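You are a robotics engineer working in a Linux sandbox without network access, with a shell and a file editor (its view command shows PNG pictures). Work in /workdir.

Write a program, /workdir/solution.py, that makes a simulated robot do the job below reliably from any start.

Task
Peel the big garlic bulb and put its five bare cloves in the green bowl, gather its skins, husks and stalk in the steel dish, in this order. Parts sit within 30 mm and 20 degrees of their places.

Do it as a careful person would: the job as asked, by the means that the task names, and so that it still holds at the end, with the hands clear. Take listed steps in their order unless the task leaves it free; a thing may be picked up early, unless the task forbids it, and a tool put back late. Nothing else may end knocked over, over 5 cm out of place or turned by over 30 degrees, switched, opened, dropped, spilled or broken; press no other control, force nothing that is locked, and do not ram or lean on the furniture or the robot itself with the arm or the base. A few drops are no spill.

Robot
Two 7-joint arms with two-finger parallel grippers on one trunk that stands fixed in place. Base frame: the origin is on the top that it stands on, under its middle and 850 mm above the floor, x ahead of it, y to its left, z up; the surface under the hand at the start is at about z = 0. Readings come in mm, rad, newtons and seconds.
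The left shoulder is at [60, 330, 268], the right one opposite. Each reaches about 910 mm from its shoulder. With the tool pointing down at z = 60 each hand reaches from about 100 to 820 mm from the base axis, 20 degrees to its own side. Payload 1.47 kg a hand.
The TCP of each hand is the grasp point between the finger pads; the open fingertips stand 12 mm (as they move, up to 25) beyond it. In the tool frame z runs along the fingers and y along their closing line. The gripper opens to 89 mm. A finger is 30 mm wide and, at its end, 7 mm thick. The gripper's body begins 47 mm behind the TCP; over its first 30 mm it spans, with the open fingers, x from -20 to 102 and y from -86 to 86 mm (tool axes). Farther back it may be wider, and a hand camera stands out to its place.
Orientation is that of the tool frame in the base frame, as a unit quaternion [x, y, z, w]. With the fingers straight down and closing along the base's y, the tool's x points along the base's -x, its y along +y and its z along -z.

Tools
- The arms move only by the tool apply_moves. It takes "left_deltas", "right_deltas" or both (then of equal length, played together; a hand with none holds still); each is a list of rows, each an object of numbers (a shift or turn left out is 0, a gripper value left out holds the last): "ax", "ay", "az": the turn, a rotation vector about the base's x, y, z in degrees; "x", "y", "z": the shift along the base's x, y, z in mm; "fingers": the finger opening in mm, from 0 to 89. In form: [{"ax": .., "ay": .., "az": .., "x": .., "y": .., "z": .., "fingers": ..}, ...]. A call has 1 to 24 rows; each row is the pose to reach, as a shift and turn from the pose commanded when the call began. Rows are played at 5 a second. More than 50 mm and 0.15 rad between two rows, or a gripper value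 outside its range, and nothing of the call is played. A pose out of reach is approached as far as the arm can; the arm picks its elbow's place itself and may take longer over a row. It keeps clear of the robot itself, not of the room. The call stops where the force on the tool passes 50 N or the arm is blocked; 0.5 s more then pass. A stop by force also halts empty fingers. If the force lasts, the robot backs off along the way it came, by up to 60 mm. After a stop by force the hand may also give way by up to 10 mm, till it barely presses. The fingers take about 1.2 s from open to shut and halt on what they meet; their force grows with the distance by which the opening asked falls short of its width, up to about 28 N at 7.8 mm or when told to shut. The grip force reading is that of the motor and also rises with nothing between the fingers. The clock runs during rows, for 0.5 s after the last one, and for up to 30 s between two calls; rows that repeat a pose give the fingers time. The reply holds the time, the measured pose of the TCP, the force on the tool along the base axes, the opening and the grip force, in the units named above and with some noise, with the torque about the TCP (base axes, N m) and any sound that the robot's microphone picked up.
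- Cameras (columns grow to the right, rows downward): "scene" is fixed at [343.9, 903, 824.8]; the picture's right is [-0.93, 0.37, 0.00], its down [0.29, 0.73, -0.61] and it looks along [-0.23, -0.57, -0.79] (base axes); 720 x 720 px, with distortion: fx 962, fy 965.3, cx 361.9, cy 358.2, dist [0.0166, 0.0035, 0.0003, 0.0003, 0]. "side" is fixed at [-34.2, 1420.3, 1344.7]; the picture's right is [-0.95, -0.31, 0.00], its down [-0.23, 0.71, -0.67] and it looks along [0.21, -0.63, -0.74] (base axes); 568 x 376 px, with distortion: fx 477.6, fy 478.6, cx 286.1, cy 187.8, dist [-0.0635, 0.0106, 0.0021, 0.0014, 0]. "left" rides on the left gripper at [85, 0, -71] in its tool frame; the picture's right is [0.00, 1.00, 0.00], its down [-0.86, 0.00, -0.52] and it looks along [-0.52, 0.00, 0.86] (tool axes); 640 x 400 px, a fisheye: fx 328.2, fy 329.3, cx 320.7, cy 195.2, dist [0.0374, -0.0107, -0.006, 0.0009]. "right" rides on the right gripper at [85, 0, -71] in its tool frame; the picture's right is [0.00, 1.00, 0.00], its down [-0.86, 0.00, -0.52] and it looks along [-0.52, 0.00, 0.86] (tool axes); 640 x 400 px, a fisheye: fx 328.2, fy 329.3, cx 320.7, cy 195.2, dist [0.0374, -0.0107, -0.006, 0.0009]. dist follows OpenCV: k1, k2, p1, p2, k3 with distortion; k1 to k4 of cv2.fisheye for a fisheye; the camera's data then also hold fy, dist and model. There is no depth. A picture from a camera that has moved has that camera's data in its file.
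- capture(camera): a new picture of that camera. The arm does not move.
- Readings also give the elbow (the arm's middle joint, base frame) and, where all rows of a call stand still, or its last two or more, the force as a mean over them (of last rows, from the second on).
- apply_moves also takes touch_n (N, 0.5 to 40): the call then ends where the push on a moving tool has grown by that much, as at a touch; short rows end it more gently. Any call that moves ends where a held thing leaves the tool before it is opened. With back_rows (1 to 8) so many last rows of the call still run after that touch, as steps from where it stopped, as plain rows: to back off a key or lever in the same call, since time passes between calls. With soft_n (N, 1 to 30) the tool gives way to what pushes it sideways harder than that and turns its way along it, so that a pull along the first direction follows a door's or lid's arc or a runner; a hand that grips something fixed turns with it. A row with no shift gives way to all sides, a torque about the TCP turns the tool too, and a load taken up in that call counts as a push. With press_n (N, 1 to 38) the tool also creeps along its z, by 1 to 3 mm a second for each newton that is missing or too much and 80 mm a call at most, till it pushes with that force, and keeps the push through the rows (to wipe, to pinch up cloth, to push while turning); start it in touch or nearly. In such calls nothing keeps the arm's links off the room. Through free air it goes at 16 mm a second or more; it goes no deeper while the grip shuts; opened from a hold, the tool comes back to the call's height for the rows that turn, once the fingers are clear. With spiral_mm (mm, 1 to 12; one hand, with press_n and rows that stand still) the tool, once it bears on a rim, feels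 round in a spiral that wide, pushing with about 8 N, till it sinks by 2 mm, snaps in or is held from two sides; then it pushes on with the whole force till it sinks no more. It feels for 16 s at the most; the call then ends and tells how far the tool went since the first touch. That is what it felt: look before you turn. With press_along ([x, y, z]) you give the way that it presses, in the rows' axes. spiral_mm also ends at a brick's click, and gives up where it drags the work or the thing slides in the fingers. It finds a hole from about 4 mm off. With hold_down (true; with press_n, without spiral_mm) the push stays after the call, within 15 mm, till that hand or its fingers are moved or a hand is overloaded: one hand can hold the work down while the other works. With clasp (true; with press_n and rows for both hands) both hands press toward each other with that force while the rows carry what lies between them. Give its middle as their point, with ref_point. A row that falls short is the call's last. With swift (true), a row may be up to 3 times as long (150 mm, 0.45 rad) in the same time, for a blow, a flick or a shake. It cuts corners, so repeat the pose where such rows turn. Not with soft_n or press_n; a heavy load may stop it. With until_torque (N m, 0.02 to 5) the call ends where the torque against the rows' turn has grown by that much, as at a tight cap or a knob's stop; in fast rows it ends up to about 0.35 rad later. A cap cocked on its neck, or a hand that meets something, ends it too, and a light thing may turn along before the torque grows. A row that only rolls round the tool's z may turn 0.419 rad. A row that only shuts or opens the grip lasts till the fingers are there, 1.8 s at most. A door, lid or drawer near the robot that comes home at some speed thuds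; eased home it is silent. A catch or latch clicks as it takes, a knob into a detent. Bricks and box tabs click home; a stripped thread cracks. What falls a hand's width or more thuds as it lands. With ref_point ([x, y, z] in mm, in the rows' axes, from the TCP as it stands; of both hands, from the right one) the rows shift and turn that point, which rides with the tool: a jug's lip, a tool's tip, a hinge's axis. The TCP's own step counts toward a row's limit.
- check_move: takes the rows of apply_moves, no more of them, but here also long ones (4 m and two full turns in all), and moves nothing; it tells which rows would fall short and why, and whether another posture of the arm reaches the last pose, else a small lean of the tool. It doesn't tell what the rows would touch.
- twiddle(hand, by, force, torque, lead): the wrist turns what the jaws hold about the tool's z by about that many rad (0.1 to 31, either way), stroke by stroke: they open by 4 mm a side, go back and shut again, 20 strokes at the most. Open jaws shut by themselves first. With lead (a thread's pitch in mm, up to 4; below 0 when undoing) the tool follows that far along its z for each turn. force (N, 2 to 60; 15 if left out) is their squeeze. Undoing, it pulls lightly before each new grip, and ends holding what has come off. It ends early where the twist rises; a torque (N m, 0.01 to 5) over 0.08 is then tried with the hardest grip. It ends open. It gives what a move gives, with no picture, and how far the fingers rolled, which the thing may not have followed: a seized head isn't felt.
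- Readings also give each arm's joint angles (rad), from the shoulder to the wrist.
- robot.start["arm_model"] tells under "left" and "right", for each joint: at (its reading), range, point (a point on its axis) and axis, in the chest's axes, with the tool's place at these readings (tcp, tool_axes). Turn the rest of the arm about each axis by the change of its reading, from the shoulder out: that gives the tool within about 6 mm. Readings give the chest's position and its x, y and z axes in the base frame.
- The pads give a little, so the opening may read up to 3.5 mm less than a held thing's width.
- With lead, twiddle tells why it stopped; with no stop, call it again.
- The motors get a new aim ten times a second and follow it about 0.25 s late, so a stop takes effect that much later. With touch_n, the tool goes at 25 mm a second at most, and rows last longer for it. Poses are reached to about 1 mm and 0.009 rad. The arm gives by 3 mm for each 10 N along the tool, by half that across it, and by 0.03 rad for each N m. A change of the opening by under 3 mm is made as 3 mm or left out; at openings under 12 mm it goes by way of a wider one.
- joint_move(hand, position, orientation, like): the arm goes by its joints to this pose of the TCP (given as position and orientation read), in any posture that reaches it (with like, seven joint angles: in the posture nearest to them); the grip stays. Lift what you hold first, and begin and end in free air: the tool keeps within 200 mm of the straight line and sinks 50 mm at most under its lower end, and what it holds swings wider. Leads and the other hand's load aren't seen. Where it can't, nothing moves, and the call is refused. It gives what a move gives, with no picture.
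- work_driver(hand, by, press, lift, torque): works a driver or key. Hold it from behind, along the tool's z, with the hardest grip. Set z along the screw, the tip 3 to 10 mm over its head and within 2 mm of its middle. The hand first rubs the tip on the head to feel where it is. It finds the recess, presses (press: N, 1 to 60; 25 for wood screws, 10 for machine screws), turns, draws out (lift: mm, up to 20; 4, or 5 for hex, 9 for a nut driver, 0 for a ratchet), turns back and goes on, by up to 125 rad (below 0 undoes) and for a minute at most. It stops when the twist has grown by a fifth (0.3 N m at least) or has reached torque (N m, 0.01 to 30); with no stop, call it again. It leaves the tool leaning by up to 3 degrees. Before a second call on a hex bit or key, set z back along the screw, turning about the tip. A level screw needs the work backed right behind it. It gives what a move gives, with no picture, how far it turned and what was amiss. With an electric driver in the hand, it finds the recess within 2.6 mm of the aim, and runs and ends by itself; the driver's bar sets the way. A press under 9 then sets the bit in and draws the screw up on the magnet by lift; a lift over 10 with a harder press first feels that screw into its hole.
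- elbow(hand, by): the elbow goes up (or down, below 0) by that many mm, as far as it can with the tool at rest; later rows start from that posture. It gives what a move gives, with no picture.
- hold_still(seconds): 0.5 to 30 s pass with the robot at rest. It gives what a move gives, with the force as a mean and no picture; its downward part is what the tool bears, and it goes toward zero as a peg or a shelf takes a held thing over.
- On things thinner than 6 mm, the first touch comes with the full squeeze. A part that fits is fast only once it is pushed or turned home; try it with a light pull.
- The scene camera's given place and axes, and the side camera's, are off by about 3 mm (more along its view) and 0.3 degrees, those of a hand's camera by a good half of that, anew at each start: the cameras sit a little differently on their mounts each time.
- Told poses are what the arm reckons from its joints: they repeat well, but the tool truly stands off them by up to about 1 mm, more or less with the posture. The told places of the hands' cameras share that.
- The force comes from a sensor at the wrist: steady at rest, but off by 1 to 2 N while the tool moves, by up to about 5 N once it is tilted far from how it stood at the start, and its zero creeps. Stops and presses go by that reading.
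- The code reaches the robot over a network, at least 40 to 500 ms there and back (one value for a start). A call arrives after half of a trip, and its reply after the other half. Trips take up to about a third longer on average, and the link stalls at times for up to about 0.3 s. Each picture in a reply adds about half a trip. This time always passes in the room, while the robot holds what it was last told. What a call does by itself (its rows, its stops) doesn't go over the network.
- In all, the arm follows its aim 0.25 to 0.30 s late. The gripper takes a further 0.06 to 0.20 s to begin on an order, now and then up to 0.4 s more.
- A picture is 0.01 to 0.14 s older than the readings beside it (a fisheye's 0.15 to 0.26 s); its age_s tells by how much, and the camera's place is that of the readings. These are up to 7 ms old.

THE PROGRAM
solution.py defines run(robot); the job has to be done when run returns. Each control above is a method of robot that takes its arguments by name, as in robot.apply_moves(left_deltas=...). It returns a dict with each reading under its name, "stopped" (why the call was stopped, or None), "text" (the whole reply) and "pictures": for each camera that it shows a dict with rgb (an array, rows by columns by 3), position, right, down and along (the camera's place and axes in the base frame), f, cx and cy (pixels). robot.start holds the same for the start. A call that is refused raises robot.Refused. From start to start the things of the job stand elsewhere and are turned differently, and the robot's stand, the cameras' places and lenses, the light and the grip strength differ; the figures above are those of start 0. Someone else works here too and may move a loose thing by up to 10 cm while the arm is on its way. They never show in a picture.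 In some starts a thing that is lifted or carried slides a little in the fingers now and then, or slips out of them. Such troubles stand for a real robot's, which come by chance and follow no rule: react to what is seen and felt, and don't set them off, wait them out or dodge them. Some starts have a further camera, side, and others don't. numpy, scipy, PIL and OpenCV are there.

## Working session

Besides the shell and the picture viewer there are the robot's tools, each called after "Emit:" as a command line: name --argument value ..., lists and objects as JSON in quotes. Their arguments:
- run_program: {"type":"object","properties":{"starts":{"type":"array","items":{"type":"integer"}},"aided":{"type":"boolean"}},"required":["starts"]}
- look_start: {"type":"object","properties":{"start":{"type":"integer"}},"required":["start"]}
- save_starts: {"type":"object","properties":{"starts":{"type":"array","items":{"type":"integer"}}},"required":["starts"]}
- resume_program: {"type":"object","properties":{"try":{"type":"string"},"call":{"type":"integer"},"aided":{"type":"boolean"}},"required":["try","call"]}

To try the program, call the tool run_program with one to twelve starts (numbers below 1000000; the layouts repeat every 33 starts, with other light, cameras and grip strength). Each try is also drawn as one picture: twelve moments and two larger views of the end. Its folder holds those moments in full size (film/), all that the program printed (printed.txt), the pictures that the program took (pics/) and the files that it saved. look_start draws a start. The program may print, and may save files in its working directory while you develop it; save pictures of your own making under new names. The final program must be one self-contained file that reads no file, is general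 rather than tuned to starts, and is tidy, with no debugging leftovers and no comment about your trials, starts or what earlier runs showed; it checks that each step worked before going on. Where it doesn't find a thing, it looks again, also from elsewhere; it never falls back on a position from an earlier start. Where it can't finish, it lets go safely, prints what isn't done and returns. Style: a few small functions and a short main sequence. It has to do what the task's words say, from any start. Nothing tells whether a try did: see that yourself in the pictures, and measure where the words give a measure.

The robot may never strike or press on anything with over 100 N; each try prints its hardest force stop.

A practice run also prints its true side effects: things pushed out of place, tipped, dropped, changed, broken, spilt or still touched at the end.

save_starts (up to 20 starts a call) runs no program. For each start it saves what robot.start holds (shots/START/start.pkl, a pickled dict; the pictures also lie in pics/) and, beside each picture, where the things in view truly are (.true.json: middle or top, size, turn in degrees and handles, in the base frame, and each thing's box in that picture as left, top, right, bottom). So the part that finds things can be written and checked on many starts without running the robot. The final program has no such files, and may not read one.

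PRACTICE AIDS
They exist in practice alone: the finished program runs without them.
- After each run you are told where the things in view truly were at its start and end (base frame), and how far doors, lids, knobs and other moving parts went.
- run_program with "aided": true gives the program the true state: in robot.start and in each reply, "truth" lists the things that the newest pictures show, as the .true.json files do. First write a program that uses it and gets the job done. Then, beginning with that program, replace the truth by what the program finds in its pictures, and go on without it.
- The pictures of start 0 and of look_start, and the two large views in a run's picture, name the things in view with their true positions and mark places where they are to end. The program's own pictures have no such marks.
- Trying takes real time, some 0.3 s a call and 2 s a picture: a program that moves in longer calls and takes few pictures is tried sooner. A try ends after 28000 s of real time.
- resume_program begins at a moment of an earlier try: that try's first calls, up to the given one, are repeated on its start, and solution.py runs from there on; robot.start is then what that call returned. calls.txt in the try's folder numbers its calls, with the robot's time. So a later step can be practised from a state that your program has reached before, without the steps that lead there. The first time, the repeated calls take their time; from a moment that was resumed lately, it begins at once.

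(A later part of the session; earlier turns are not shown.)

```bash
cd /workdir && for d in runs/*; do echo -n "$(basename $d):$(cat $d/log.txt $d/printed.txt 2>/dev/null | wc -c) "; done; echo; ls runs/083_start5 runs/070* | head -30; ls -la src out/src_ctx6
```

```text
004_start9:7139 005_start9:2892 006_start9:7631 007_start24:1620 008_start9:5590 009_start9:3083 010_start9:2642 011_start9:733 012_start9:5837 013_start9:3147 014_start9:679 015_start9:1978 016_start9:2262 017_start9:1473 018_start9:1546 019_start9:1182 020_start9:2299 021_start9:983 022_start9:1108 023_start9:1029 024_start9:1307 025_start9:3049 026_start9:1807 027_start9:530 028_start9:1635 029_start9:2789 030_start9:1298 031_start9:1284 032_start9:2563 033_start9:2258 034_start9:0 035_start9:475 036_start9:1858 037_start9:1333 038_start9:2165 039_start9:587 040_start9:1452 041_start9:1066 042_start9:2137 043_start9:1417 044_start9:1496 045_start9:1198 046_start9:1542 047_start9:1749 048_start9:1417 049_start9:1710 050_start9:1960 051_start9:1638 052_start9:1095 053_start9:816 054_start9:957 055_start9:1025 056_start9:728 057_start9:1643 058_start9:1657 059_start9:2715 060_start9:2224 061_start9:862 062_start9:2565 063_start9:2307 064_start9:448 065_start9:2410 066_start9:2412 067_start9:1933 068_start0:781 068_start1:845 068_start24:839 068_start9:1269 069_start24:1985 069_start9:2006 070_start9:746 071_start9:825 072_start1:1598 072_start24:1548 072_start9:2119 073_start0:1144 073_start1:1124 073_start24:944 073_start9:772 074_start1:2839 074_start14:2539 074_start24:2257 074_start9:2023 075_start1:58 076_start1:1807 076_start24:1582 077_start1:1899 077_start24:1090 078_start14:1270 078_start24:1775 078_start9:1678 079_start9:1068 080_start35:198 080_start36:194 080_start39:198 080_start43:194 080_start49:424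 080_start50:194 080_start52:201 080_start54:200 080_start56:197 080_start58:433 080_start63:190 080_start64:198 081_start9:4285 082_start24:7589 082_start9:10519 083_start19:5703 083_start2:5992 083_start5:3747 
runs/070_start9:
calls.txt
film
film.png
log.txt
pics
printed.txt
solution.py
v

runs/083_start5:
calls.txt
film
film.png
log.txt
pics
printed.txt
solution.py
v
out/src_ctx6:
total 100
drwxr-xr-x 2 agent agent 4096 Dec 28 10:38 .
drwxr-xr-x 3 agent agent 4096 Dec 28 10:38 ..
-rw-r--r-- 1 agent agent 7441 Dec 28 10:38 a_base.py
-rw-r--r-- 1 agent agent 1582 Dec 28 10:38 b_bulb.py
-rw-r--r-- 1 agent agent 4464 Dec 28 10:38 c_fit.py
-rw-r--r-- 1 agent agent 3939 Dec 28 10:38 d_find.py
-rw-r--r-- 1 agent agent 1364 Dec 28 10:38 dev.py
-rw-r--r-- 1 agent agent 7074 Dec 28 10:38 j1.py
-rw-r--r-- 1 agent agent 5133 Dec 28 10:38 j2.py
-rw-r--r-- 1 agent agent 2230 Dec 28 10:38 k1.py
-rw-r--r-- 1 agent agent  668 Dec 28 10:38 poses.py
-rw-r--r-- 1 agent agent 1225 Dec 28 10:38 x1.py
-rw-r--r-- 1 agent agent 1149 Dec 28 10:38 x2.py
-rw-r--r-- 1 agent agent  507 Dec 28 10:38 x3.py
-rw-r--r-- 1 agent agent 1672 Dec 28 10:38 x4.py
-rw-r--r-- 1 agent agent 1195 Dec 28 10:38 x5.py
-rw-r--r-- 1 agent agent 1723 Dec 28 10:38 x6.py
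-rw-r--r-- 1 agent agent 1368 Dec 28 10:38 x7.py
-rw-r--r-- 1 agent agent 2344 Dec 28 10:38 xq.py
-rw-r--r-- 1 agent agent 5657 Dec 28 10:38 xs.py

src:
total 144
drwxr-xr-x 2 agent agent  4096 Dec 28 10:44 .
drwxr-xr-x 9 agent agent  4096 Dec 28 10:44 ..
-rw-r--r-- 1 agent agent 10229 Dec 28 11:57 a_base.py
-rw-r--r-- 1 agent agent  1708 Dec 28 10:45 b_bulb.py
-rw-r--r-- 1 agent agent  4556 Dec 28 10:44 c_fit.py
-rw-r--r-- 1 agent agent  7937 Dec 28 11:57 d_find.py
-rw-r--r-- 1 agent agent  2773 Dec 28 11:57 dev.py
-rw-r--r-- 1 agent agent  8580 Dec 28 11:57 e_room.py
-rw-r--r-- 1 agent agent 13759 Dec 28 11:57 f_peel.py
-rw-r--r-- 1 agent agent  5532 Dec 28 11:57 g_main.py
-rw-r--r-- 1 agent agent  7074 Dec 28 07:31 j1.py
-rw-r--r-- 1 agent agent  5133 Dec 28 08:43 j2.py
-rw-r--r-- 1 agent agent  2230 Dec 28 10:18 k1.py
-rw-r--r-- 1 agent agent   668 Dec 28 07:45 poses.py
-rw-r--r-- 1 agent agent  1225 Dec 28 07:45 x1.py
-rw-r--r-- 1 agent agent  1149 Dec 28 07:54 x2.py
-rw-r--r-- 1 agent agent   507 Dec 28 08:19 x3.py
-rw-r--r-- 1 agent agent  1672 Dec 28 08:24 x4.py
-rw-r--r-- 1 agent agent  1195 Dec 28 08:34 x5.py
-rw-r--r-- 1 agent agent  1723 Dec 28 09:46 x6.py
-rw-r--r-- 1 agent agent  1368 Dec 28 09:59 x7.py
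-rw-r--r-- 1 agent agent  2344 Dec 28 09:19 xq.py
-rw-r--r-- 1 agent agent  5657 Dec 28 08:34 xs.py
```

View /workdir/runs/083_start5/film.png

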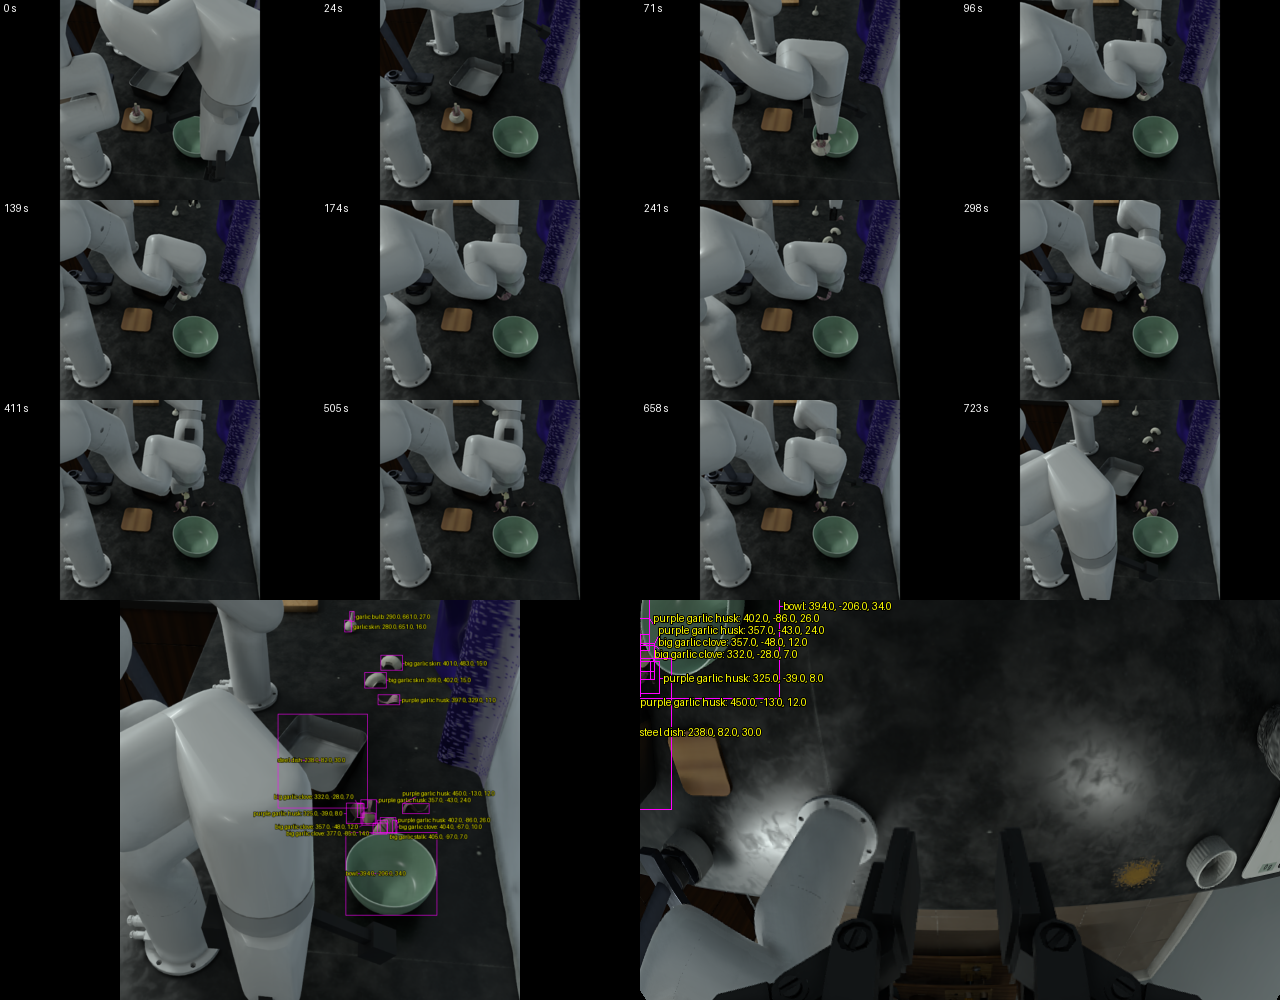

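```bash
cd /workdir && cat src/x5.py src/x6.py src/x7.py src/k1.py | cut -c1-220; for r in 076_start1 077_start1 077_start24 078_start24; do echo == $r; cut -c1-420 runs/$r/log.txt | grep -v laid; done
```

```text
def run(robot):
    c = S(robot); H, P = c.H, c.P; c.refit()
    for i, (kind, angle) in enumerate([('skin', 0), ('skin', 180)] + [('husk', 18 + 72 * k) for k in (2, 1, 0, 4, 3)]):
        c.aim(kind, angle, (11.3, 59, 0, 9) if kind == 'husk' else None); free = False
        for k in range(12):
            dv = (0, 1.2, -1.2, 1.8, -1.8)[k % 5]; here = c.at((0, dv, 0))
            if k: P.line(here, rest=1)
            c.zero = c.force(); g = P.grip(0); s = DEV['snd']; c.t += ' | g%.1f' % g + c.f()
            if g < 3: break
            if k % 4 == 0 or 'pop' in s:
                P.shift(c.out * 1.7, rest=2); s += DEV['snd']; c.t += ' O' + c.f()
                if c.F()[0] > -0.8:
                    P.shift(c.out * 2, rest=2); s += DEV['snd']; c.t += ' O' + c.f()
                    if c.F()[0] > -0.8: free = True; break
                P.line(here); s += DEV['snd']; c.t += ' B' + heard()
                if s.count('pop') > s.count('snap') or k % 8 == 4: c.seat()
            P.grip(c.opening); c.t += ' o' + heard()
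        if not free: log(c.t, 'FAILED'); P.grip(c.opening); P.line(c.goal @ pose(-45 * Z), step=10); continue
        c.drop(i)
    H.look(); log('END', c.rel())
def run(robot):
    c = S(robot); H, P, n, s, y = c.H, c.P, c.n, c.s, c.y
    if not strip(c): return
    for i, angle in enumerate([18 + 72 * k for k in range(5)]):
        if i in (1, 3): c.refit()
        c.present(angle + 45); c.Tb = Tb = c.bulb() @ turn(angle * Z); out = Tb[:3, 0]; goal = pose(out * 1.3) @ Tb @ clove_pose(0)
        if goal[0, 0] < 0: goal = goal @ turn(180 * Z)
        P.travel(goal @ pose(-45 * Z)); P.grip(30); P.look()
        where = lambda: str([np.round(carry(np.linalg.inv(Tb), q['centre']), 0).tolist() + [q.get('tilt')] for q in truth('clove') if abs(azimuth(carry(np.linalg.inv(Tb), q['centre']))) < 30 and np.linalg.norm(q['centre'
        if where() == '[]': log('none at', angle); continue
        t = 'clove%d' % angle + where()
        for k in range(4):
            P.line(goal, step=8, rest=2); c.zero = c.force(); g = P.grip(0); t += ' g%.1f' % g + c.f()
            if 17.5 < g < 21.5: break
            P.grip(30); goal = pose(out * (1.8 if g > 20 else -1.3)) @ goal
        else: log(t, 'no grip'); P.shift(out * 40); continue
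        for k in range(6):
            P.shift(out * 1.0 + n * 2.5); popped = 'pop' in DEV['snd']; t += c.f()
            if popped: break
        P.look(); t += 'g%.1f' % P.gap() + where()
        if c.F()[2] < -0.8:
            P.shift(n * (c.F()[2] - 1.5), rest=1); t += ' D' + c.f(); P.look(); t += 'g%.1f' % P.gap() + where()
        P.shift(out * 3); t += ' O' + c.f()
        P.shift(out * 35 + n * 2, step=10); t += ' g%.1f%s' % (P.gap(), heard()); P.look(); log(t, c.rel(('clove',)))
        P.travel(downward([420, c.y - c.s * (130 + 25 * i), 60], c.P.bearing(c.W))); log('   carried', P.gap()); c.P.grip(40); heard()
def run(robot):
    c = S(robot); H, P, n, s, y = c.H, c.P, c.n, c.s, c.y
    if not strip(c): return
    th = 52; c.lean = turn(-th * s * X); n = c.n = c.lean[:3, 2]; c.u = -s * c.lean[:3, 1]; back = s * Y
    c.W = np.array([400, y - 60 * s, 112.]); H.travel(c.work()); P.travel(downward([400, y - 260 * s, 230], 0) @ turn(-25 * s * X))
    for i, angle in enumerate([18 + 72 * k for k in range(5)]):
        c.present(angle + 180); site = np.array([400, y + s * (-60 + 40 * i), 0]); phi = (25, 25, 10, 35, 25)[i]
        low = carry(c.bulb() @ turn(angle * Z), [24, 0, 19.5]); H.shift(site + Z * 8 - low, step=15, rest=1)
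        H.shift(-Z * 14, step=2, touch_n=1.5); H.shift(0 * Z, rest=2); t = 'clove%d phi%d touch %.1f' % (angle, phi, carry(c.bulb() @ turn(angle * Z), [24, 0, 19.5])[2])
        d = -Z * np.cos(np.radians(phi)) - back * np.sin(np.radians(phi))
        for k in range(8):
            H.shift(d * 1.3, rest=1); z = heard(); F = H.read('contact_force'); t += ' [%.1f %.1f]%s' % (F @ back, F[2], z)
            if 'pop' in z or F[2] > 20: break
        H.shift(c.u * 25 + n * 3, step=4); t += heard(); H.shift(Z * 70); P.look()
        log(t, c.rel(('clove',)), [(np.round(q['centre'] - site).tolist(), q.get('tilt')) for q in truth('clove') if q['centre'][2] < 40], [q.get('tilt') for q in truth('stalk')])
        c.refit(); log('   ', heard())
def run(robot):
    readings = dict(robot.start); L, R = Arm(robot, 'left', readings), Arm(robot, 'right', readings); T = {t['name']: t for t in robot.start['truth']}
    def look(a, tag):
        DEV['tag'] = tag; a.look(); T.update({t['name']: t for t in DEV['truth']})
    for a in sorted((L, R), key=lambda a: -a.side * a.aim[1, 3]):
        a.travel(downward([350, 400 * a.side, 330], 0) @ turn(5 * Y))
    for a in (L, R):
        look(a, 'survey'); a.shift(-Y * a.side * 270, rest=1); look(a, 'survey'); a.travel(downward([260, 510 * a.side, 300], 0))
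    G = np.array(T['big garlic stalk']['centre'], float) * (1, 1, 0); B = np.array(T['bowl']['centre'], float); D = np.array(T['steel dish']['centre'], float)
    H, P = sorted((L, R), key=lambda a: a.distance(G)); s = H.side
    H.travel(downward(G + Z * 160, H.bearing(G) + 40)); look(H, 'close'); H.roll(80); look(H, 'close')
    G2 = np.array(T['big garlic stalk']['centre'], float) * (1, 1, 0); log('moved', G2 - G, H.measured()[:3, 3] - H.aim[:3, 3], H.read('joint angles')); G = G2
    H.line(pose(G + Z * 103, H.aim[:3, :3]), step=15, rest=1, fingers=30); log('gap', H.grip(0))
    hold = np.linalg.inv(H.measured()) @ pose(G) @ turn(T['big garlic stalk']['yaw'] * Z); H.shift(Z * 90, step=20)
    y = max(range(-100, 101, 20), key=lambda y: min(np.hypot(*(B[:2] - (350, y))) - 76, np.hypot(*(D[:2] - (350, y))) - 120, 90) - 0.1 * abs(y))
    lean = turn(-30 * s * X); W = np.array([350, y, 112.]); work = pose(W) @ lean @ downward(77 * Z, 0); H.travel(work)
    eye = pose(W) @ lean @ pose(-26 * Z) @ tab_pose(-90 * s, 25.5, 49, 25, 19) @ pose(-45 * Z); P.travel(eye)
    DEV['extra'] = dict(hold=hold, left=[('skin', 0), ('skin', 180)] + [(k, 18 + 72 * i) for k in ('husk', 'clove') for i in range(5)], holder=H.name)
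    for i, (a, r) in enumerate(((-135, -60), (-45, 0), (45, 60), (135, 0))):
        H.roll(turn_vector(np.linalg.inv(H.aim) @ work @ turn(a * Z))[2]); P.line(eye @ turn(r * Z), rest=1); look(P, 'calskin')
        if i % 2: look(H, 'calskin')
        log(np.linalg.norm(H.measured()[:3, 3] - H.aim[:3, 3]), np.linalg.norm(P.measured()[:3, 3] - P.aim[:3, 3]), np.linalg.inv(H.measured() @ hold)[:3] @ np.r_[T['big garlic stalk']['centre'], 1])
== 076_start1
joint_move refused left [202.0, -166.0, 175.0] [-0.0, -0.0, -1.0] [370.0, 270.0, 330.0] it found no way there; nothing moved
holder left -80
refit [0.3, 1.2, 0.5] [0.3, 0.3, 0.3]
skin0 ok 0
skin180 ok 0
refit [0.2, 0.0, -0.5] [0.4, 0.1, 0.2]
husk162 ok 2
husk90 ok 0
husk18 ok 0
husk306 ok 1
husk234 ok 0
touch -0.05
refit [-0.7, -0.2, 0.2] [0.4, 0.4, 0.6]
hold [8.0, 0.2, 84.7]
  STOP right 296.6 stopped in row 3 (right hand): the held thing left the tool; the commanded pose is now the
clove18 g20.1 [1.3 -1.0 0.5] [0.8 -0.4 -2.6] [0.7 0.4 -6.5] [0.1 0.5 -8.4] [2.4 0.1 -2.9]<pop> r [2.4 0.0 -2.8]g16.8[[14.0, 2.0, 36.0, 30]] [2.1 0.7 -5.8] r [2.1 0.5 -5.8]g16.8[[14.0, 1.0, 38.0, 31]] [2.7 0.2 -7.9] r [2.6 -0.0 -7.3]g16.5[[14.0, 2.0, 38.0, 33]] [3.3 0.3 -9.4] r [3.3 0.3 -9.3]g16.5[[14.0, 2.0, 41.0, 35]] [4.4 0.7 -11.0] r [4.3 0.5 -10.7]g15.9[[14.0, 1.0, 42.0, 38]] [5.7 0.4 -11.9] r [5.6 0.2 -11.7]g15.
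   carried 0.0
clove90 g20.7 [-0.2 -0.0 0.3] [-0.4 0.4 -2.8] [-1.7 2.1 -7.7] [-0.1 -0.0 -0.2]<pop> r [0.0 -0.1 -0.1]g20.4[[15.0, 1.0, 35.0, 34]] O [-0.0 -0.1 -0.1] O [0.0 0.0 -0.1] O [-0.0 -0.2 -0.1] g20.4  c:159,224,303,H
   carried 20.4
clove162 g26.7 [-0.9 0.8 -3.2] [-1.6 1.0 -6.0] [-0.8 2.0 -7.9] [-1.7 2.5 -10.7] [-1.1 2.7 -13.0] [-0.3 3.9 -14.5] [-0.2 4.3 -17.1] [0.5 4.3 -17.8] [1.7 4.6 -18.7] [2.5 5.2 -18.8] O [1.8 5.0 -18.2] O [0.8 5.0 -16.9] O [0.1 5.1 -15.9] g0.0<pop, thud>  c:255,H
   carried 0.0
clove234 g0.0 [0.0 0.1 0.1]<pop, pop, thud, thud> [0.0 0.0 0.1] [0.0 0.0 0.1] [0.1 -0.0 0.2] [-0.2 -0.1 0.2] [-0.0 -0.0 0.2] [-0.1 -0.1 0.2] [-0.1 -0.1 0.3] [-0.1 -0.2 0.1] [-0.0 -0.0 0.1] O [-0.1 -0.1 0.2] O [0.0 0.0 0.2] O [-0.0 0.0 0.2] g0.0  c:
   carried 0.0
none at 306
== 077_start1
joint_move refused left [202.0, -166.0, 175.0] [-0.0, -0.0, -1.0] [370.0, 270.0, 330.0] it found no way there; nothing moved
holder left -80
refit [0.3, 1.2, 0.5] [0.3, 0.3, 0.3]
skin0 ok 2
skin180 ok 0
refit [0.2, 0.3, -0.5] [0.4, 0.5, 0.1]
husk162 ok 1
husk90 ok 1
husk18 ok 1
h306 | g8.7 [-0.1 -0.0 0.1] O [-1.3 0.2 0.0] B o<pop> | g8.7 [-0.2 -0.6 0.1] o | g8.7 [-0.1 0.2 0.0] o | g8.7 [-0.0 -0.9 0.2] o | g8.7 [-0.2 0.5 0.2] O [-0.9 1.6 0.0] B D [0.2 -0.8 3.6] D [0.0 -1.0 5.6] D [1.6 -0.3 5.4] D [2.5 -0.8 6.5] b o | g8.7 [0.0 -0.2 0.0] o | g8.7 [-0.1 0.0 0.2] o | g8.7 [-0.1 -0.1 -0.1] o | g8.7 [0.1 -0.1 0.0] O [0.0 -0.0 -0.0] O [0.1 -0.0 -0.1]
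husk234 ok 1
touch 0.67
refit [-5.3, 0.5, -0.5] [0.2, 0.3, 0.2]
hold [3.6, -0.4, 84.1]
  STOP right 345.8 stopped in row 3 (right hand): the held thing left the tool; the commanded pose is now the
clove18 0.3 g20.1 [0.4 0.0 -0.1] [-0.3 0.7 -3.9] [-0.4 1.4 -6.9] [2.6 0.6 -1.4]<pop>g15.6[[12.0, 0.0, 34.0, 29]] D [3.2 0.3 1.1]g15.6[[12.0, 1.0, 33.0, 29]] O [0.9 0.1 0.3] O [2.5 0.1 -0.6] g0.0  c:105,160,220,25,296
   carried 0.0
refit [-1.5, -0.1, 0.0] [0.2, 0.4, 0.1]
clove90 1.0 g21.3 [-0.0 -0.1 0.8] [-1.7 0.5 -3.4] [-2.6 1.3 -5.6] [-3.4 1.7 -8.3] [-0.0 -0.1 -0.1]<pop>g20.4[[19.0, 3.0, 37.0, 36]] O [-0.1 -0.1 0.1] O [-0.1 -0.1 0.1] g20.4  c:159,223,23,299,H
   carried 20.4
refit [-0.1, -0.1, 0.1] [0.7, 0.3, 0.3]
clove162 0.3 g27.3 [-0.7 0.4 -2.3] g30.0  c:158,221,27,300
   carried 30.0
refit [-0.1, 0.2, -0.1] [0.4, 0.1, 0.5]
  STOP right 464.9 stopped in row 1 (right hand): the held thing left the tool; the commanded pose is now the
clove234 1.0 g20.4 [0.3 1.0 -0.5] [-2.0 0.7 -2.6] [-2.8 1.7 -4.3] [-3.3 1.8 -7.1] [-3.0 2.0 -8.6]<pop>g20.1[[23.0, -5.0, 33.0, 31]] D [-3.3 -1.7 1.9]g19.5[[21.0, -7.0, 28.0, 31]] O [4.7 4.0 -1.3] O [-2.0 -1.4 0.7]<pop, pop> g0.0  c:31
   carried 0.0
refit [-1.2, -0.0, -0.1] [0.3, 0.1, 0.4]
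none at 306
== 077_start24
holder right 0
refit [-0.6, 0.0, -0.2] [0.5, 0.4, 0.4]
skin0 ok 0
skin180 ok 0
refit [-0.0, -0.0, -0.3] [0.7, 0.4, 0.2]
husk162 ok 1
husk90 ok 1
husk18 ok 1
husk306 ok 0
husk234 ok 0
touch -0.58
refit [-0.3, 0.4, 0.1] [0.8, 0.6, 0.3]
hold [-0.2, -0.0, 83.3]
clove18 0.3 g26.4 [-0.9 -0.8 -2.4] g30.0  c:150,20,223,306,85
   carried 30.0
refit [-0.2, 0.3, 0.4] [0.6, 0.5, 0.1]
clove90 1.0 g19.9 [1.5 0.7 0.8] [0.9 -0.3 -2.2] [1.1 -0.8 -5.9] [0.8 -0.9 -7.6] [0.0 0.3 -0.1]<pop>g19.7[[17.0, -1.0, 36.0, 32]] O [-0.1 0.4 0.0] O [0.0 0.3 0.1] g19.7  c:153,18,223,304,H
   carried 19.7
refit [0.1, -0.5, -0.0] [0.2, 0.3, 0.3]
clove162 0.3 g20.4 [1.2 0.3 1.1] [1.8 0.4 -2.2] [2.0 0.4 -5.3] [1.8 -0.5 -8.3] [-0.0 0.1 -1.1]<pop>g19.9[[15.0, -3.0, 36.0, 31]] D [0.2 0.3 -0.2]g19.9[[16.0, -4.0, 34.0, 31]] O [-0.0 0.4 -0.2] O [-0.1 0.2 -0.2] g19.9  c:13,225,301,H
   carried 19.9
refit [0.3, 0.2, 0.2] [0.7, 0.4, 0.2]
clove234 1.0 g26.4 [-0.4 -0.0 -2.7] g29.5  c:11,225,303
   carried 29.5
refit [0.3, -0.2, -0.6] [0.4, 0.6, 0.1]
clove306 0.3 g26.4 [-0.0 -0.1 -2.3] g30.0  c:16,223,305
   carried 30.0
== 078_start24
holder right 0
refit [-0.2, -0.1, -0.4] [0.8, 0.4, 0.4]
s0 | g18.7 [-0.1 0.1 -0.1] O [-2.2 -0.3 0.4] B o | g18.7 [0.1 -0.7 0.3]<pop> O [-1.1 -1.1 0.7]<snap> B o | g18.7 [0.1 0.1 -0.1]<pop> O [0.4 0.3 -0.3] O [-2.2 0.1 1.1]<snap> B o | g18.7 [0.2 -0.6 0.2]<pop> O [-1.6 -1.3 0.9]<snap> B o | g18.7 [0.2 0.2 -0.0]<pop> O [-0.0 0.1 -0.1] O [-0.2 0.2 -0.0]
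skin180 ok 1
refit [0.0, 0.1, 0.1] [0.6, 0.4, 0.2]
husk162 ok 0
husk90 ok 0
husk18 ok 0
husk306 ok 1
husk234 ok 0
touch -0.55
refit [0.1, -0.0, 0.2] [0.3, 0.8, 0.1]
hold [-0.4, -0.1, 82.9]
clove18[[16.0, 1.0, 26.0, 30]] g19.9 [0.1 -0.5 1.4] [0.1 -0.6 -1.5] [-0.3 -0.8 -4.8] [0.0 -1.2 -7.7] [-0.2 -1.1 -9.5] [-0.2 -0.1 -0.2]<pop>g19.2[[21.0, 1.0, 38.0, 30]] O [0.0 -0.3 -0.0] g19.2  c:149,221,306,82,H
   carried 19.2
refit [0.1, 0.3, 0.0] [0.4, 0.7, 0.3]
clove90[[15.0, -0.0, 26.0, 30]] g19.7 [0.1 0.2 1.6] [0.5 -0.4 -2.3] [0.1 -0.8 -5.5] [0.3 -1.4 -8.4] [0.1 -0.2 -0.2]<pop>g19.2[[19.0, -1.0, 36.0, 32]] O [-0.1 -0.2 0.0] g19.2  c:153,222,300,H
   carried 19.2
clove162[[16.0, -3.0, 26.0, 30]] g19.9 [-0.1 0.0 0.5] [-0.3 -0.1 -2.0] [-0.7 -0.4 -6.2] [-1.0 -1.0 -8.2] [-0.2 -0.2 0.1]<pop>g19.2[[19.0, -3.0, 35.0, 30]] O [-0.1 -0.3 0.2] g19.2  c:222,298,H
   carried 19.2
refit [-0.1, -0.3, -0.0] [0.4, 0.3, 0.4]
  STOP left 340.4 stopped in row 3 (left hand): the held thing left the tool; the commanded pose is now the 
clove234[[18.0, -3.0, 26.0, 30]] g19.7 [0.2 0.2 1.1] [0.7 -0.4 -2.7] [1.1 -1.0 -5.7] [0.9 -2.0 -7.7] [0.1 -0.3 -0.2]<pop>g17.5[[19.0, -3.0, 36.0, 31]] O [0.0 -0.2 -0.1] g0.0<thud>  c:302
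   carried 0.0
clove306[[18.0, -1.0, 27.0, 30]] g19.9 [-0.1 -0.1 1.5] [-0.3 -0.2 -1.7] [-0.1 -0.7 -6.7] [-0.3 -0.5 -8.7] [0.1 -0.2 0.0]<pop>g19.7[[22.0, -1.0, 37.0, 32]] O [0.2 -0.0 -0.0] g19.7  c:H
   carried 19.7
```

```bash
cd /workdir && for r in 059 060 062 063 ; do echo == $r; cut -c1-330 runs/${r}_start9/log.txt | grep -v laid | head -12; done; sed -n '/^def run/,$p' runs/062_start9/solution.py | cut -c1-200 | head -40
```

```text
== 059
index 279 l t 164.5 p [359.8, 39.5, 112.1] e [-0.2, 0.7, -0.1] F [0.0, -0.1, 0.2] M [0.07, -0.01, 0.0] gap 10.1 gf 27.5 [1.344, -0.131, -0.665, 2.63, 0.902, 0.417, -1.861]  
   ~ 176.3 pop
clove234 (10, 26, 0, -45)  in[-0.   0.   0.1] gap20.4 [][-0.7 -0.8  0.7] (0,0,3)[-0.5 -0.4 -4.3] gap20.4 (0,0,6)[0.4 -0.5 -7.0] gap20.4 (0.7,-0.7,9)[0.7 0.2 -9.6] gap20.4 (4.2,-4.2,10)[-0.1 0.2 -0.0]POP gap0.0 (17.7,-17.7,10)[-0.3 0.2 -0.4] gap0.0
      {cl r11 a334 z25 t21 | cl r22 a38 z28 t21 | cl r24 a118 z29 t21 | cl r26 a79 z30 t21 | sk r112 a284 z-74 t85 | st r7 a82 z53 t21}
index 351 l t 190.5 p [359.3, 40.3, 111.2] e [-0.7, 1.5, -1.0] F [-0.1, 0.1, 0.2] M [0.05, -0.02, 0.01] gap 9.7 gf 27.8 [0.492, -0.098, 0.178, 2.613, 1.042, 0.499, 3.06]  
clove306 (10, 26, 0, -45)  in[-0.2  0.1  0.1] gap0.0 [][ 0.5 -2.  -0.9] (0,0,3)[0.6 -0.8 -0.2] gap0.0 (0,0,6)[0.1 0.1 -0.2] gap0.0 (0.7,-0.7,9)[0.0 0.2 0.0] gap0.0 (4.2,-4.2,10)[-0.2 0.3 -0.1] gap0.0 (17.7,-17.7,10)[-0.5 0.4 -0.1] gap0.0
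      {cl r20 a43 z28 t31 | cl r26 a120 z30 t31 | cl r26 a83 z30 t31 | cl r8 a330 z24 t31 | sk r112 a356 z-74 t85 | st r7 a97 z53 t31}
index 63 l t 210.6 p [359.8, 40.0, 112.2] e [-0.2, 1.2, -0.0] F [0.0, -0.3, 0.0] M [0.08, -0.01, -0.01] gap 9.7 gf 27.6 [0.522, -0.094, 0.143, 2.606, 1.011, 0.511, 1.833]  
   ~ 215.8 pop
   ~ 219.7 pop
clove18 (10, 26, 0, -45)  in[ 0.1 -0.1  0.3] gap17.2 ['pop'][ 0.3 -2.4  0.9] (0,0,3)[0.5 -2.0 -2.7] gap17.2 (0,0,6)[-0.2 -1.0 -5.8] gap17.2 (0.7,-0.7,9)[0.1 -0.6 -9.2] gap17.2 (4.2,-4.2,10)[-0.5 -1.7 -0.6]POP gap0.0 (17.7,-17.7,10)[-0.2 0.2 0.3] gap0.0
      {cl r30 a117 z32 t47 | cl r32 a85 z34 t47 | sk r112 a68 z-74 t85 | st r9 a95 z54 t47}
== 060
index 234 l t 164.1 p [359.9, 40.0, 132.1] e [-0.1, 1.2, -0.1] F [-0.1, -0.7, 0.3] M [0.16, -0.02, 0.0] gap 10.1 gf 28.0 [1.25, -0.195, -0.586, 2.634, 0.742, 0.443, -0.932]  
   ~ 175.5 pop
   ~ 176.6 pop, pop
clove234 (12, 26, -5, 0)  off[-2.   1.7  0.1] in[-0.3 -0.  -0.1] gap20.8 [][-0.  -0.3  0.2] (2,0,2)[-1.1 -0.1 -2.1] gap20.8 (4,0,4)[-1.6 0.2 -5.1] gap20.4 (6,0,6)[-1.7 1.1 -7.8] gap20.4 (9,0,9)[-1.4 1.6 -9.8]POP gap19.5 (30,0,12)[-0.2 0.1 -0.4]POP, POP gap0.0
      {cl r20 a325 z27 t41 | cl r5 a18 z25 t41 | cl r6 a10 z25 t41 | sk r102 a239 z-92 t85 | st r7 a278 z53 t41}
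index 306 l t 183.0 p [359.7, 39.9, 131.6] e [-0.3, 1.1, -0.6] F [-0.2, 0.3, 0.1] M [-0.01, -0.03, 0.01] gap 9.7 gf 28.0 [1.395, -0.222, -0.733, 2.644, 0.686, 0.415, -2.147]  
clove306 (11, 26, -5, -6)  gap0.0 off[ 9.1 -8.7  1. ] in[ 0.2 -0.  -0. ] gap0.0 [][ 0.1 -2.1 -0.6] (2,0,2)[-0.4 -2.2 -0.4] gap0.0 (4,0,4)[-0.2 -1.2 0.2] gap0.0 (6,0,6)[-0.1 -0.2 0.1] gap0.0 (9,0,9)[-0.1 -0.4 -0.2] gap0.0 (30,0,12)[-0.0 -0.5 -0.0] gap0.0
      {cl r19 a327 z27 t41 | cl r5 a22 z24 t41 | sk r102 a311 z-92 t85 | st r7 a268 z53 t41}
index 18 l t 202.0 p [360.1, 40.5, 131.3] e [0.1, 1.7, -0.9] F [-0.1, -0.3, -0.3] M [0.04, -0.01, 0.0] gap 9.7 gf 28.0 [0.824, -0.155, -0.169, 2.615, 0.885, 0.513, 2.728]  
   ~ 207.6 pop
clove18 (11, 26, -5, -6)  gap0.0 off[ -7.4 -12.2   0.7] in[-0.2 -0.   0. ] gap22.1 ['pop'][ 1.4 -0.4  2.2] (20,0,15)[-4.8 1.4 -10.9] gap20.4
      {cl r31 a345 z39 t38 | sk r102 a23 z-92 t85 | st r10 a341 z62 t38 | st r8 a272 z54 t29}
== 062
index 162 l t 165.9 p [360.1, 39.5, 132.0] e [0.1, 0.7, -0.2] F [-0.1, 0.2, 0.2] M [0.03, -0.02, 0.0] gap 10.1 gf 28.0 [1.079, -0.171, -0.415, 2.62, 0.789, 0.478, 0.286]  
clove162 (12, 26, -5, 0)  off[-2.   1.7  0.1] in[ 0.1  0.2 -0.1] gap18.9 [][ 0.3  0.2 -0.7]
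     1 [-1.0 0.3 0.0] M[-0.01  0.04 -0.  ] g18.9 
     2 [-1.1 -0.3 0.1] M[-0.01  0.04  0.05] g17.2 
     3 [-2.2 -0.1 -1.3] M[-0.01  0.    0.05] g16.8 
     4 [-3.2 0.0 -1.3] M[-0.02  0.    0.05] g16.4 
     5 [-3.8 -0.5 -0.6] M[-0.02  0.01  0.05] g16.0 
     6 [0.5 0.4 0.1] M[ 0.01  0.02 -0.03] g0.0 
      {cl r13 a158 z25 t30 | cl r14 a158 z26 t30 | cl r14 a81 z26 t30 | cl r17 a18 z26 t30 | cl r18 a237 z26 t30 | cl r20 a312 z26 t30 | sk r102 a167 z-92 t85 | st r2 a342 z51 t30}
index 18 l t 187.3 p [359.0, 39.8, 131.1] e [-1.0, 1.0, -1.1] F [0.1, -0.3, 0.2] M [0.1, 0.0, -0.01] gap 10.1 gf 27.4 [0.822, -0.155, -0.166, 2.615, 0.895, 0.517, 2.709]  
   ~ 203.9 pop, pop
clove18 (12, 26, -5, 0)  gap0.0 off[-2.8 -1.7 -0.8] in[-0.1  0.1 -0. ] gap20.4 [][0.9 0.1 0.2]
== 063
index 279 l t 165.5 p [359.9, 39.9, 132.3] e [-0.1, 1.1, 0.1] F [0.2, 0.2, -0.1] M [0.01, 0.02, -0.03] gap 10.1 gf 28.0 [1.339, -0.209, -0.677, 2.637, 0.717, 0.431, -1.703]  
   ~ 177.9 pop
clove234 (7.5, 26, -5, -22)  off[0.4 0.  0.4] in[-0.  -0.2  0. ] gap19.5 [][ 0.  -0.6 -0.1] [-0.4 -0.3 -2.9] g19.5  [0.2 0.1 -5.9] g19.5  [0.6 0.6 -7.3] g19.5  [0.7 0.3 -9.3] g19.5  [-0.2 -0.2 0.1] g0.0 ['pop']
      {cl r25 a45 z29 t16 | cl r28 a114 z30 t16 | cl r30 a79 z32 t16 | cl r9 a356 z24 t16 | sk r102 a284 z-92 t85 | st r9 a86 z53 t16}
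index 351 l t 185.3 p [359.8, 39.6, 132.2] e [-0.2, 0.8, -0.0] F [0.0, 0.0, -0.2] M [0.03, 0.01, -0.01] gap 9.7 gf 27.7 [1.525, -0.258, -0.871, 2.653, 0.618, 0.389, -2.894]  
   ~ 193.7 pop
clove306 (7.5, 26, -5, -22)  gap0.0 off[-2.6 13.9  1.4] in[-0.1 -0.1 -0.2] gap20.4 [][ 1.1 -0.6 -2.4] [1.6 -0.5 -5.5] g20.4  [0.9 -0.1 -8.9] g20.4  [1.7 -3.1 -3.8] g17.2 ['pop'] [2.0 -3.1 -3.6] g17.2  [2.2 -3.3 -4.1] g17.2  [2.8 -2.8 -6.2] g16.8  [1.7 -3.2 -6.1] g15.5  [1.2 -2.8 -6.5] g15.1  [1.3 -2.6 -6.5] g14.5  [0.3 -1.1 -0.7
      {cl r44 a69 z42 t43 | cl r50 a106 z46 t43 | cl r51 a85 z49 t43 | sk r102 a356 z-92 t85 | st r23 a93 z60 t43}
index 18 l t 211.2 p [362.7, 40.8, 132.8] e [2.7, 2.0, 0.6] F [-0.3, 0.1, 0.1] M [0.03, -0.04, 0.01] gap 9.7 gf 28.2 [0.848, -0.159, -0.197, 2.618, 0.902, 0.503, 2.71]  
   ~ 217.1 pop
   ~ 223.8 pop
clove18 (11, 26, -5, -9)  gap0.0 off[ 8.3 38.3  8.2] in[ 2.5 -2.8  1. ] gap24.4 ['pop'][ 2.6 -3.8  5.3] [2.3 -3.8 4.3] g24.4  [2.3 -3.5 2.5] g24.4  [2.2 -3.0 0.6] g24.4  [2.7 -2.6 -1.2] g24.4  [2.7 -3.0 -1.6] g24.4  [0.9 0.8 0.6] g24.4 ['pop'] [0.5 -0.3 0.2] g24.4 
def run(robot):
    x=X(robot); b,C=x.b,x.C; b.cmd['left']=C.holder(234); b.cmd['right']=b.pose('right')
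    def pp(r,z,e,lat,g=26):
        p,R=C.puller(r,z,e,g,lat); return p,R@Rz(-90)
    C.o=C.o+UP*20; b.move('left',*C.holder(234))
    for j,(th,(tu,tn,e,lat,a),d,w) in enumerate(ARGS):
        C.index(th-a); b.move('right',*pp(tu+35,tn+35*np.tan(np.radians(e)),e,lat),g=34,step=30); b.cap('left')
        s=[C.F.T@(np.array(t['centre'])-C.o) for t in b.rawtruth if 'stalk' in t['name']][0]
        off=np.r_[s[:2]*(87-26)/(87-52),s[2]-52]; x.t+=' off%s'%np.round(off,1); off*=j>0
        x.pose=pp(tu+off[0],tn+off[2]+off[0]/61*11,e,lat+off[1])
        x.Z={h:np.array(b.last[h+'_contact_force']) for h in('left','right')}; M0=np.array(b.last['right_moment'])
        b.move('right',*x.pose,step=6,hold=2); x.t+=' in%s'%np.round(x.F(),1)
        r=b.grip('right',0); x.t+=' gap%.1f %s%s'%(r['right_finger_gap'],snd(r),np.round(x.F(),1))
        c=C.o+C.F@(np.array([12,0,24])+off); n=0
        for k in range(1,11):
            Q=Rot.from_rotvec(C.F@np.radians(w)*k).as_matrix()
            r=path(b,'right',[(c+Q@(x.pose[0]-c)+C.F@np.array(d)*k,Q@x.pose[1])]); F=x.F()
            x.t+='\n     %d [%.1f %.1f %.1f] M%s g%.1f %s'%(k,*F,np.round(C.F.T@(r['right_moment']-M0),2),r['right_finger_gap'],snd(r) or '')
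            n+=bool(snd(r))
            if n and np.linalg.norm(F)<1 or r['right_finger_gap']<1: break
        p,R=b.cmd['right']; b.move('right',p+C.u*30,R)
        allstate(x,th-a); x.out('clove%d %s'%(th,(tu,tn,e,lat)))
        p=np.array([340+35*j,-90,100]); b.move('right',p,step=30); x.t+=' gap%.1f'%b.last['right_finger_gap']; b.grip('right',35)
```

```bash
cd /workdir && cat src/x1.py src/x2.py src/x3.py src/x4.py | cut -c1-220;  for r in 070_start9 071_start9 072_start1 073_start0; do echo == $r; cut -c1-330 runs/$r/log.txt | grep -v laid | head -14; done
```

```text
def run(robot):
    c = S(robot); H, P, n = c.H, c.P, c.n
    for i, (kind, angle) in enumerate([('skin', 0), ('skin', 180)] + [('husk', 18 + 72 * k) for k in (2, 1, 0, 4, 3)]):
        geo, opening = ((25.5, 49, 25, 19), 29) if kind == 'skin' else ((11, 58, 15, 9), 15)
        c.present(angle); goal = c.bulb() @ tab_pose(angle, *geo); out = c.bulb()[:3, :3] @ heading(angle); v = np.cross(n, out)
        P.travel(goal @ pose(-45 * Z)); P.grip(opening)
        t = '%s%d' % (kind[0], angle); P.line(goal, step=8, rest=2); zero = c.force(); heard()
        f = lambda: ' [%.1f %.1f %.1f]%s' % (*(np.array([out, v, n]) @ (c.force() - zero)), heard())
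        t += ' g%.1f' % P.grip(0) + f(); free = False
        for k in range(7):
            P.shift(out * 2.4, rest=2); t += ' O' + f()
            if (c.force() - zero) @ out > -1: free = True; break
            P.line(pose(n * 0.35 * (k + 1)) @ goal, rest=2); t += ' B' + f()
        if not free and kind == 'husk': log(t, 'FAILED'); P.grip(opening); P.line(goal @ pose(-45 * Z), step=10); continue
        P.shift(out * 45, step=10); t += heard(); P.look(); log(t, c.rel())
        P.travel(downward([420, c.y - c.s * (130 + 25 * i), 110], P.bearing(c.W))); P.grip(40)
def run(robot):
    c = S(robot); H, P = c.H, c.P
    for i, angle in enumerate((0, 180)):
        c.aim('skin', angle)
        for name, d, r, op in [('0', (0, 0, 0), (0, 0, 0), 29), ('v+', (0, 1.5, 0), (0, 0, 0), 29), ('v-', (0, -1.5, 0), (0, 0, 0), 29), ('V+', (0, 3, 0), (0, 0, 0), 29), ('V-', (0, -3, 0), (0, 0, 0), 29),
                               ('u+', (0, 0, 0), (4, 0, 0), 29), ('u-', (0, 0, 0), (-4, 0, 0), 29), ('n+', (0, 0, 0), (0, 0, 4), 29), ('n-', (0, 0, 0), (0, 0, -4), 29), ('wide', (0, 0, 0), (0, 0, 0), 45)]:
            P.line(c.at(d, r), rest=1); t = ''
            for k in range(3):
                P.grip(op) if k == 0 and op != 29 else 0
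                t += ' | g%.1f' % P.grip(0) + c.f(); P.grip(op); t += ' o' + heard()
            log(angle, name, t)
            if P.gap() < 3: return
        P.line(c.goal, rest=1); P.grip(29)
        for k in range(6):
            P.grip(0); c.t += ' g' + heard(); P.shift(c.out * 2.4 - c.n * .3, rest=2); c.t += c.f()
            if c.F()[0] > -1: break
            P.line(c.at((0, 1.5 * (-1) ** k, 0)), fingers=29, rest=2); c.t += ' o' + heard()
        c.drop(i)
    c.save()
def run(robot):
    c = S.load(robot, '069_start9'); H, P = c.H, c.P
    c.aim('husk', 162); c.precise(8)
    log('g', P.grip(0), c.f())
    for dn in (1.1, 2.2, 3):
        P.line(c.at((0, 0, dn)), rest=2); log('up', dn, c.f())
    P.grip(15); log('open', c.f()); P.line(c.goal); c.precise(8)
    log('g', P.grip(0), c.f())
    for dn in (2, 4, 6, 8, 10, 12):
        P.line(c.at((0, 0, dn)), rest=2); log('up', dn, c.f(), c.Tb[:3, :3].T @ (P.measured()[:3, 3] - c.goal[:3, 3]))
    P.look(); log(c.rel())
def ramp(c, d):
    P = c.P; want = 0
    for k in range(16):
        F = c.F(); want = min(want + 1.3, 12)
        step = np.array([(max(want - 1.5, 0) + F[0]) / 0.9, 0, -(want * 1.0 - F[2]) / 1.1]); d += np.clip(step, -2.5, 2.5)
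        P.line(c.at(d), rest=1); s = DEV['snd']; c.t += ' (%.0f,%.0f)' % (d[0], d[2]) + c.f().replace(' [', '[')
        if d[0] > 3 and c.F()[0] > -0.8: return True
        if 'snap' in s and k > 1: return False
    return False
def run(robot):
    c = S(robot); H, P = c.H, c.P
    for i, (kind, angle) in enumerate([('skin', 0), ('skin', 180)] + [('husk', 18 + 72 * k) for k in (2, 1, 0, 4, 3)]):
        c.aim(kind, angle); g = P.grip(0); c.t += ' g%.1f' % g + c.f()
        if g < 3: log(c.t); P.line(c.goal @ pose(-45 * Z)); continue
        if kind == 'skin':
            for k in range(6):
                P.shift(c.out * 2.2, rest=2); c.t += ' O' + c.f()
                if c.F()[0] > -1: break
                P.line(c.goal); P.grip(c.opening); P.line(c.at((0, 1.5 * (-1) ** k, 0)), rest=1); c.t += ' o' + heard(); P.grip(0); c.t += ' g' + heard()
            if c.F()[0] > -1: c.drop(i); continue
        for k in range(3):
            for dn in (1.5, 2.6, 3.7):
                P.line(c.at((0, 0, dn)), rest=1); s = DEV['snd']; c.t += ' U' + c.f()
                if s: break
            if ramp(c, np.zeros(3)): break
            P.line(c.goal, rest=1); c.t += '\n        back' + c.f()
        else:
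            log(c.t, 'FAILED'); P.grip(c.opening); P.line(c.goal @ pose(-45 * Z), step=10); continue
        c.drop(i); log('      stalk tilt', truth('stalk')[0]['tilt'], carry(np.linalg.inv(c.Tb), truth('stalk')[0]['centre']))
== 070_start9
       c90(15.2 -1.4 25.9) c234(17.7 -2.7 26.1) h18(17.4 0.7 37.9) h90(16.4 -1.4 37.7) h162(16.8 -3.0 37.6) h306(19.5 0.3 37.1) 
g 8.8  [0.0 -0.0 -0.2]
up 1.1  [0.7 1.2 -1.5]
up 2.2  [0.7 0.3 -1.3]<pop>
up 3  [0.6 0.3 -3.1]
open  [-0.1 -0.0 -0.2]
       c90(15.2 -1.4 26.2) c234(17.9 -2.9 26.0) h18(17.3 0.4 37.8) h90(16.4 -1.4 37.7) h162(17.1 -3.1 39.6) h306(19.4 -0.2 37.3) 
g 8.8  [-0.2 0.2 0.1]
out  [-2.4 0.6 -0.0]
down 0  [0.3 0.2 -0.2]
down -2  [0.0 0.5 1.9]
down -4  [0.2 -0.1 4.3]
down -6  [0.3 -0.3 5.4]
down -8  [-0.1 -0.5 6.4]<snap>
== 071_start9
       c90(15.1 -1.1 26.5)8 c162(15.9 -2.9 25.9)2 c234(18.3 -3.0 26.8)3 c306(18.1 0.2 26.2)8 h18(17.3 0.7 38.1)8 h90(16.3 -1.3 38.0)8 h162(17.0 -3.1 37.8)8 h234(19.0 -3.0 37.6)8 h306(19.5 0.1 37.6)8 
g 8.8  [-1.0 0.0 -0.3]
up 1.1  [-0.6 0.8 -1.1]
up 2.2  [-0.1 -0.2 -1.2]<pop>
up 3  [-0.6 0.3 -1.8]
open  [-1.0 -0.1 -0.6]
       c90(15.4 -1.5 26.1)8 c162(15.4 -2.9 26.1)3 c234(17.7 -3.3 26.2)4 c306(18.2 0.4 26.0)8 h18(17.5 0.4 38.1)8 h90(16.7 -1.6 37.7)8 h162(17.2 -3.3 39.6)8 h234(18.5 -3.3 37.4)8 h306(19.4 -0.0 37.4)8 
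g 8.8  [-1.0 0.6 -0.2]
up 2  [-0.8 0.7 -2.8] [-0.2, -0.1, 1.3]
up 4  [-0.2 0.9 -4.6] [-0.2, 0.1, 2.3]
up 6  [-0.2 1.2 -6.1] [0.2, 0.4, 3.3]
up 8  [-0.5 -0.9 -3.6]<pop> [-0.3, -0.1, 7.6]
up 10  [-0.6 -1.2 -4.7] [0.0, -0.0, 8.4]
up 12  [-0.6 -0.5 -6.4] [0.7, 0.4, 8.9]
== 072_start1
joint_move refused left it found no way there; nothing moved
holder left -80
s0 g18.3 [0.0 0.5 0.2]<pop> O [-0.4 0.6 0.4]  s:173,H h:151,226,28,314,88 c:
s180 g18.9 [-0.2 -0.4 0.1] O [-2.2 -0.1 -0.2] o<pop> g O [-2.0 0.3 0.4] o<pop><snap> g O [-1.1 0.2 -0.6] o g O [-1.8 -0.9 0.7] o g O [-2.0 0.2 0.4] o g O [-2.0 -0.8 0.7] o<pop><snap> g<snap, pop, pop, pop, thud>  s:H h:219,26,309,H c:
h162 g0.0 [0.0 0.1 -0.0]
h90 g0.0 [-0.2 -0.3 -0.2]
h18 g8.7 [0.1 0.2 0.1]<pop> U [0.3 0.8 -1.1] U [0.6 0.9 -2.7] U [0.8 0.8 -3.4] (1,-2)[-1.3 -0.1 3.4] (1,-2)[-1.2 -0.1 3.3] (2,-2)[-1.6 -0.2 3.5] (4,-4)[-3.4 0.1 4.9] (6,-5)[-4.2 -0.3 6.4] (8,-7)[-5.3 -0.6 7.3]<snap>
        back [1.4 0.9 -0.9] U [0.8 0.8 -1.8]<pop> (1,-2)[-1.2 -0.0 3.3] (1,-2)[-1.3 -0.0 3.3] (2,-2)[-1.8 -0.0 3.4] (4,-4)[-2.9 -0.4 5.7] (6,-5)[-4.2 -0.2 6.0] (9,-6)[0.1 -0.1 0.4]  s: h:307,H c:
      stalk tilt 27 [-0.9, 1.7, 52.4]
h306 g8.7 [0.0 0.4 -0.1] U [1.0 0.7 -1.4]<pop> (1,-2)[-1.0 -0.8 3.2] (1,-2)[-1.2 -0.3 3.2] (3,-3)[-2.4 0.1 4.2] (4,-4)[-3.3 -0.5 4.8] (6,-5)[-4.6 -0.5 6.9] (8,-6)[-5.3 -0.6 7.7] (10,-7)[-6.7 -0.2 8.6]<snap>
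        back [0.7 1.3 -0.9] U [1.2 1.3 -2.6] U [0.8 0.5 -3.1]<pop> (1,-2)[-1.5 -0.5 2.4] (0,-3)[-1.2 -0.4 3.5] (2,-3)[-1.9 -0.7 4.4] (4,-4)[-3.4 -0.2 4.8] (6,-5)[-4.5 -0.7 7.1] (8,-6)[-5.3 -0.1 7.1] (10,-8)[-6.9 -0.6 9.2]<snap>
        back [1.0 0.7 -1.0] U [0.8 0.4 -2.4]<pop> (1,-2)[-1.1 -0.8 2.4] (1,-3)[-1.2 -0.4 3.0] (2,-3)[-2.2 -0.2 4.4] (4,-4)[-3.3 -0.6 5.5] (6,-5)[-4.6 -0.4 6.1] (8,-7)[-5.0 -0.7 7.5] (10,-8)[-6.7 -0.8 9.0]<snap>
        back [1.1 1.4 -1.9] FAILED
h234 g0.0 [-0.0 -0.0 -0.0]
== 073_start0
holder left -80
refit [0.0, -0.6, -0.0] [0.2, 0.2, 0.1]
s0 | g18.6 [0.1 -0.1 0.0]<pop> O [-0.9 -0.4 1.1]<pop> B D [-0.4 -1.5 3.8]<snap, snap> D [-0.8 -2.2 6.0] D [-1.0 -2.7 7.7] D [-2.2 -3.5 10.3] b<pop> o<pop, pop, pop> | g18.2 [0.1 -1.5 -0.2] o | g18.2 [-0.1 0.2 0.0] o | g18.2 [0.2 -1.6 0.1]<pop> O [-1.5 -2.0 0.4]<snap> B o | g18.2 [0.1 0.0 0.1] O [-1.3 -0.4 0.3] B<pop> D [0.6 -1.7
s180 | g0.0 [-0.1 0.0 -0.0] FAILED
h162 | g8.4 [-0.1 2.1 -0.2]<pop> O [-0.3 1.1 -0.2] O [-0.7 0.5 0.0]  s:331 h:108,13,284,H,H c:120,8,H,H
h90 | g8.7 [-0.1 0.6 0.1] O [-1.2 1.2 0.2] B o | g8.7 [-0.1 -0.1 0.1] o | g8.7 [-0.3 1.5 0.1] o | g8.7 [-0.1 -0.3 0.2] o | g8.7 [-0.1 2.0 0.2] O [-1.3 2.4 0.7] B D [0.4 0.2 4.0] D [0.3 -0.3 7.4] D [-0.5 -0.6 9.7] D [-0.6 -0.5 11.4]<snap> b o | g8.7 [-0.1 0.4 0.2] o | g8.7 [-0.0 -0.1 -0.0]<pop> O [-0.3 -0.1 0.2] O [-0.8 -0.1 0.4]
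h18 | g2.3 [1.1 -1.3 0.5]<pop> FAILED
h306 | g0.0 [-0.8 -0.2 -0.1] FAILED
h234 | g0.0 [-0.0 0.1 0.0] FAILED
END  s: h:H c:303,69,H,H
```

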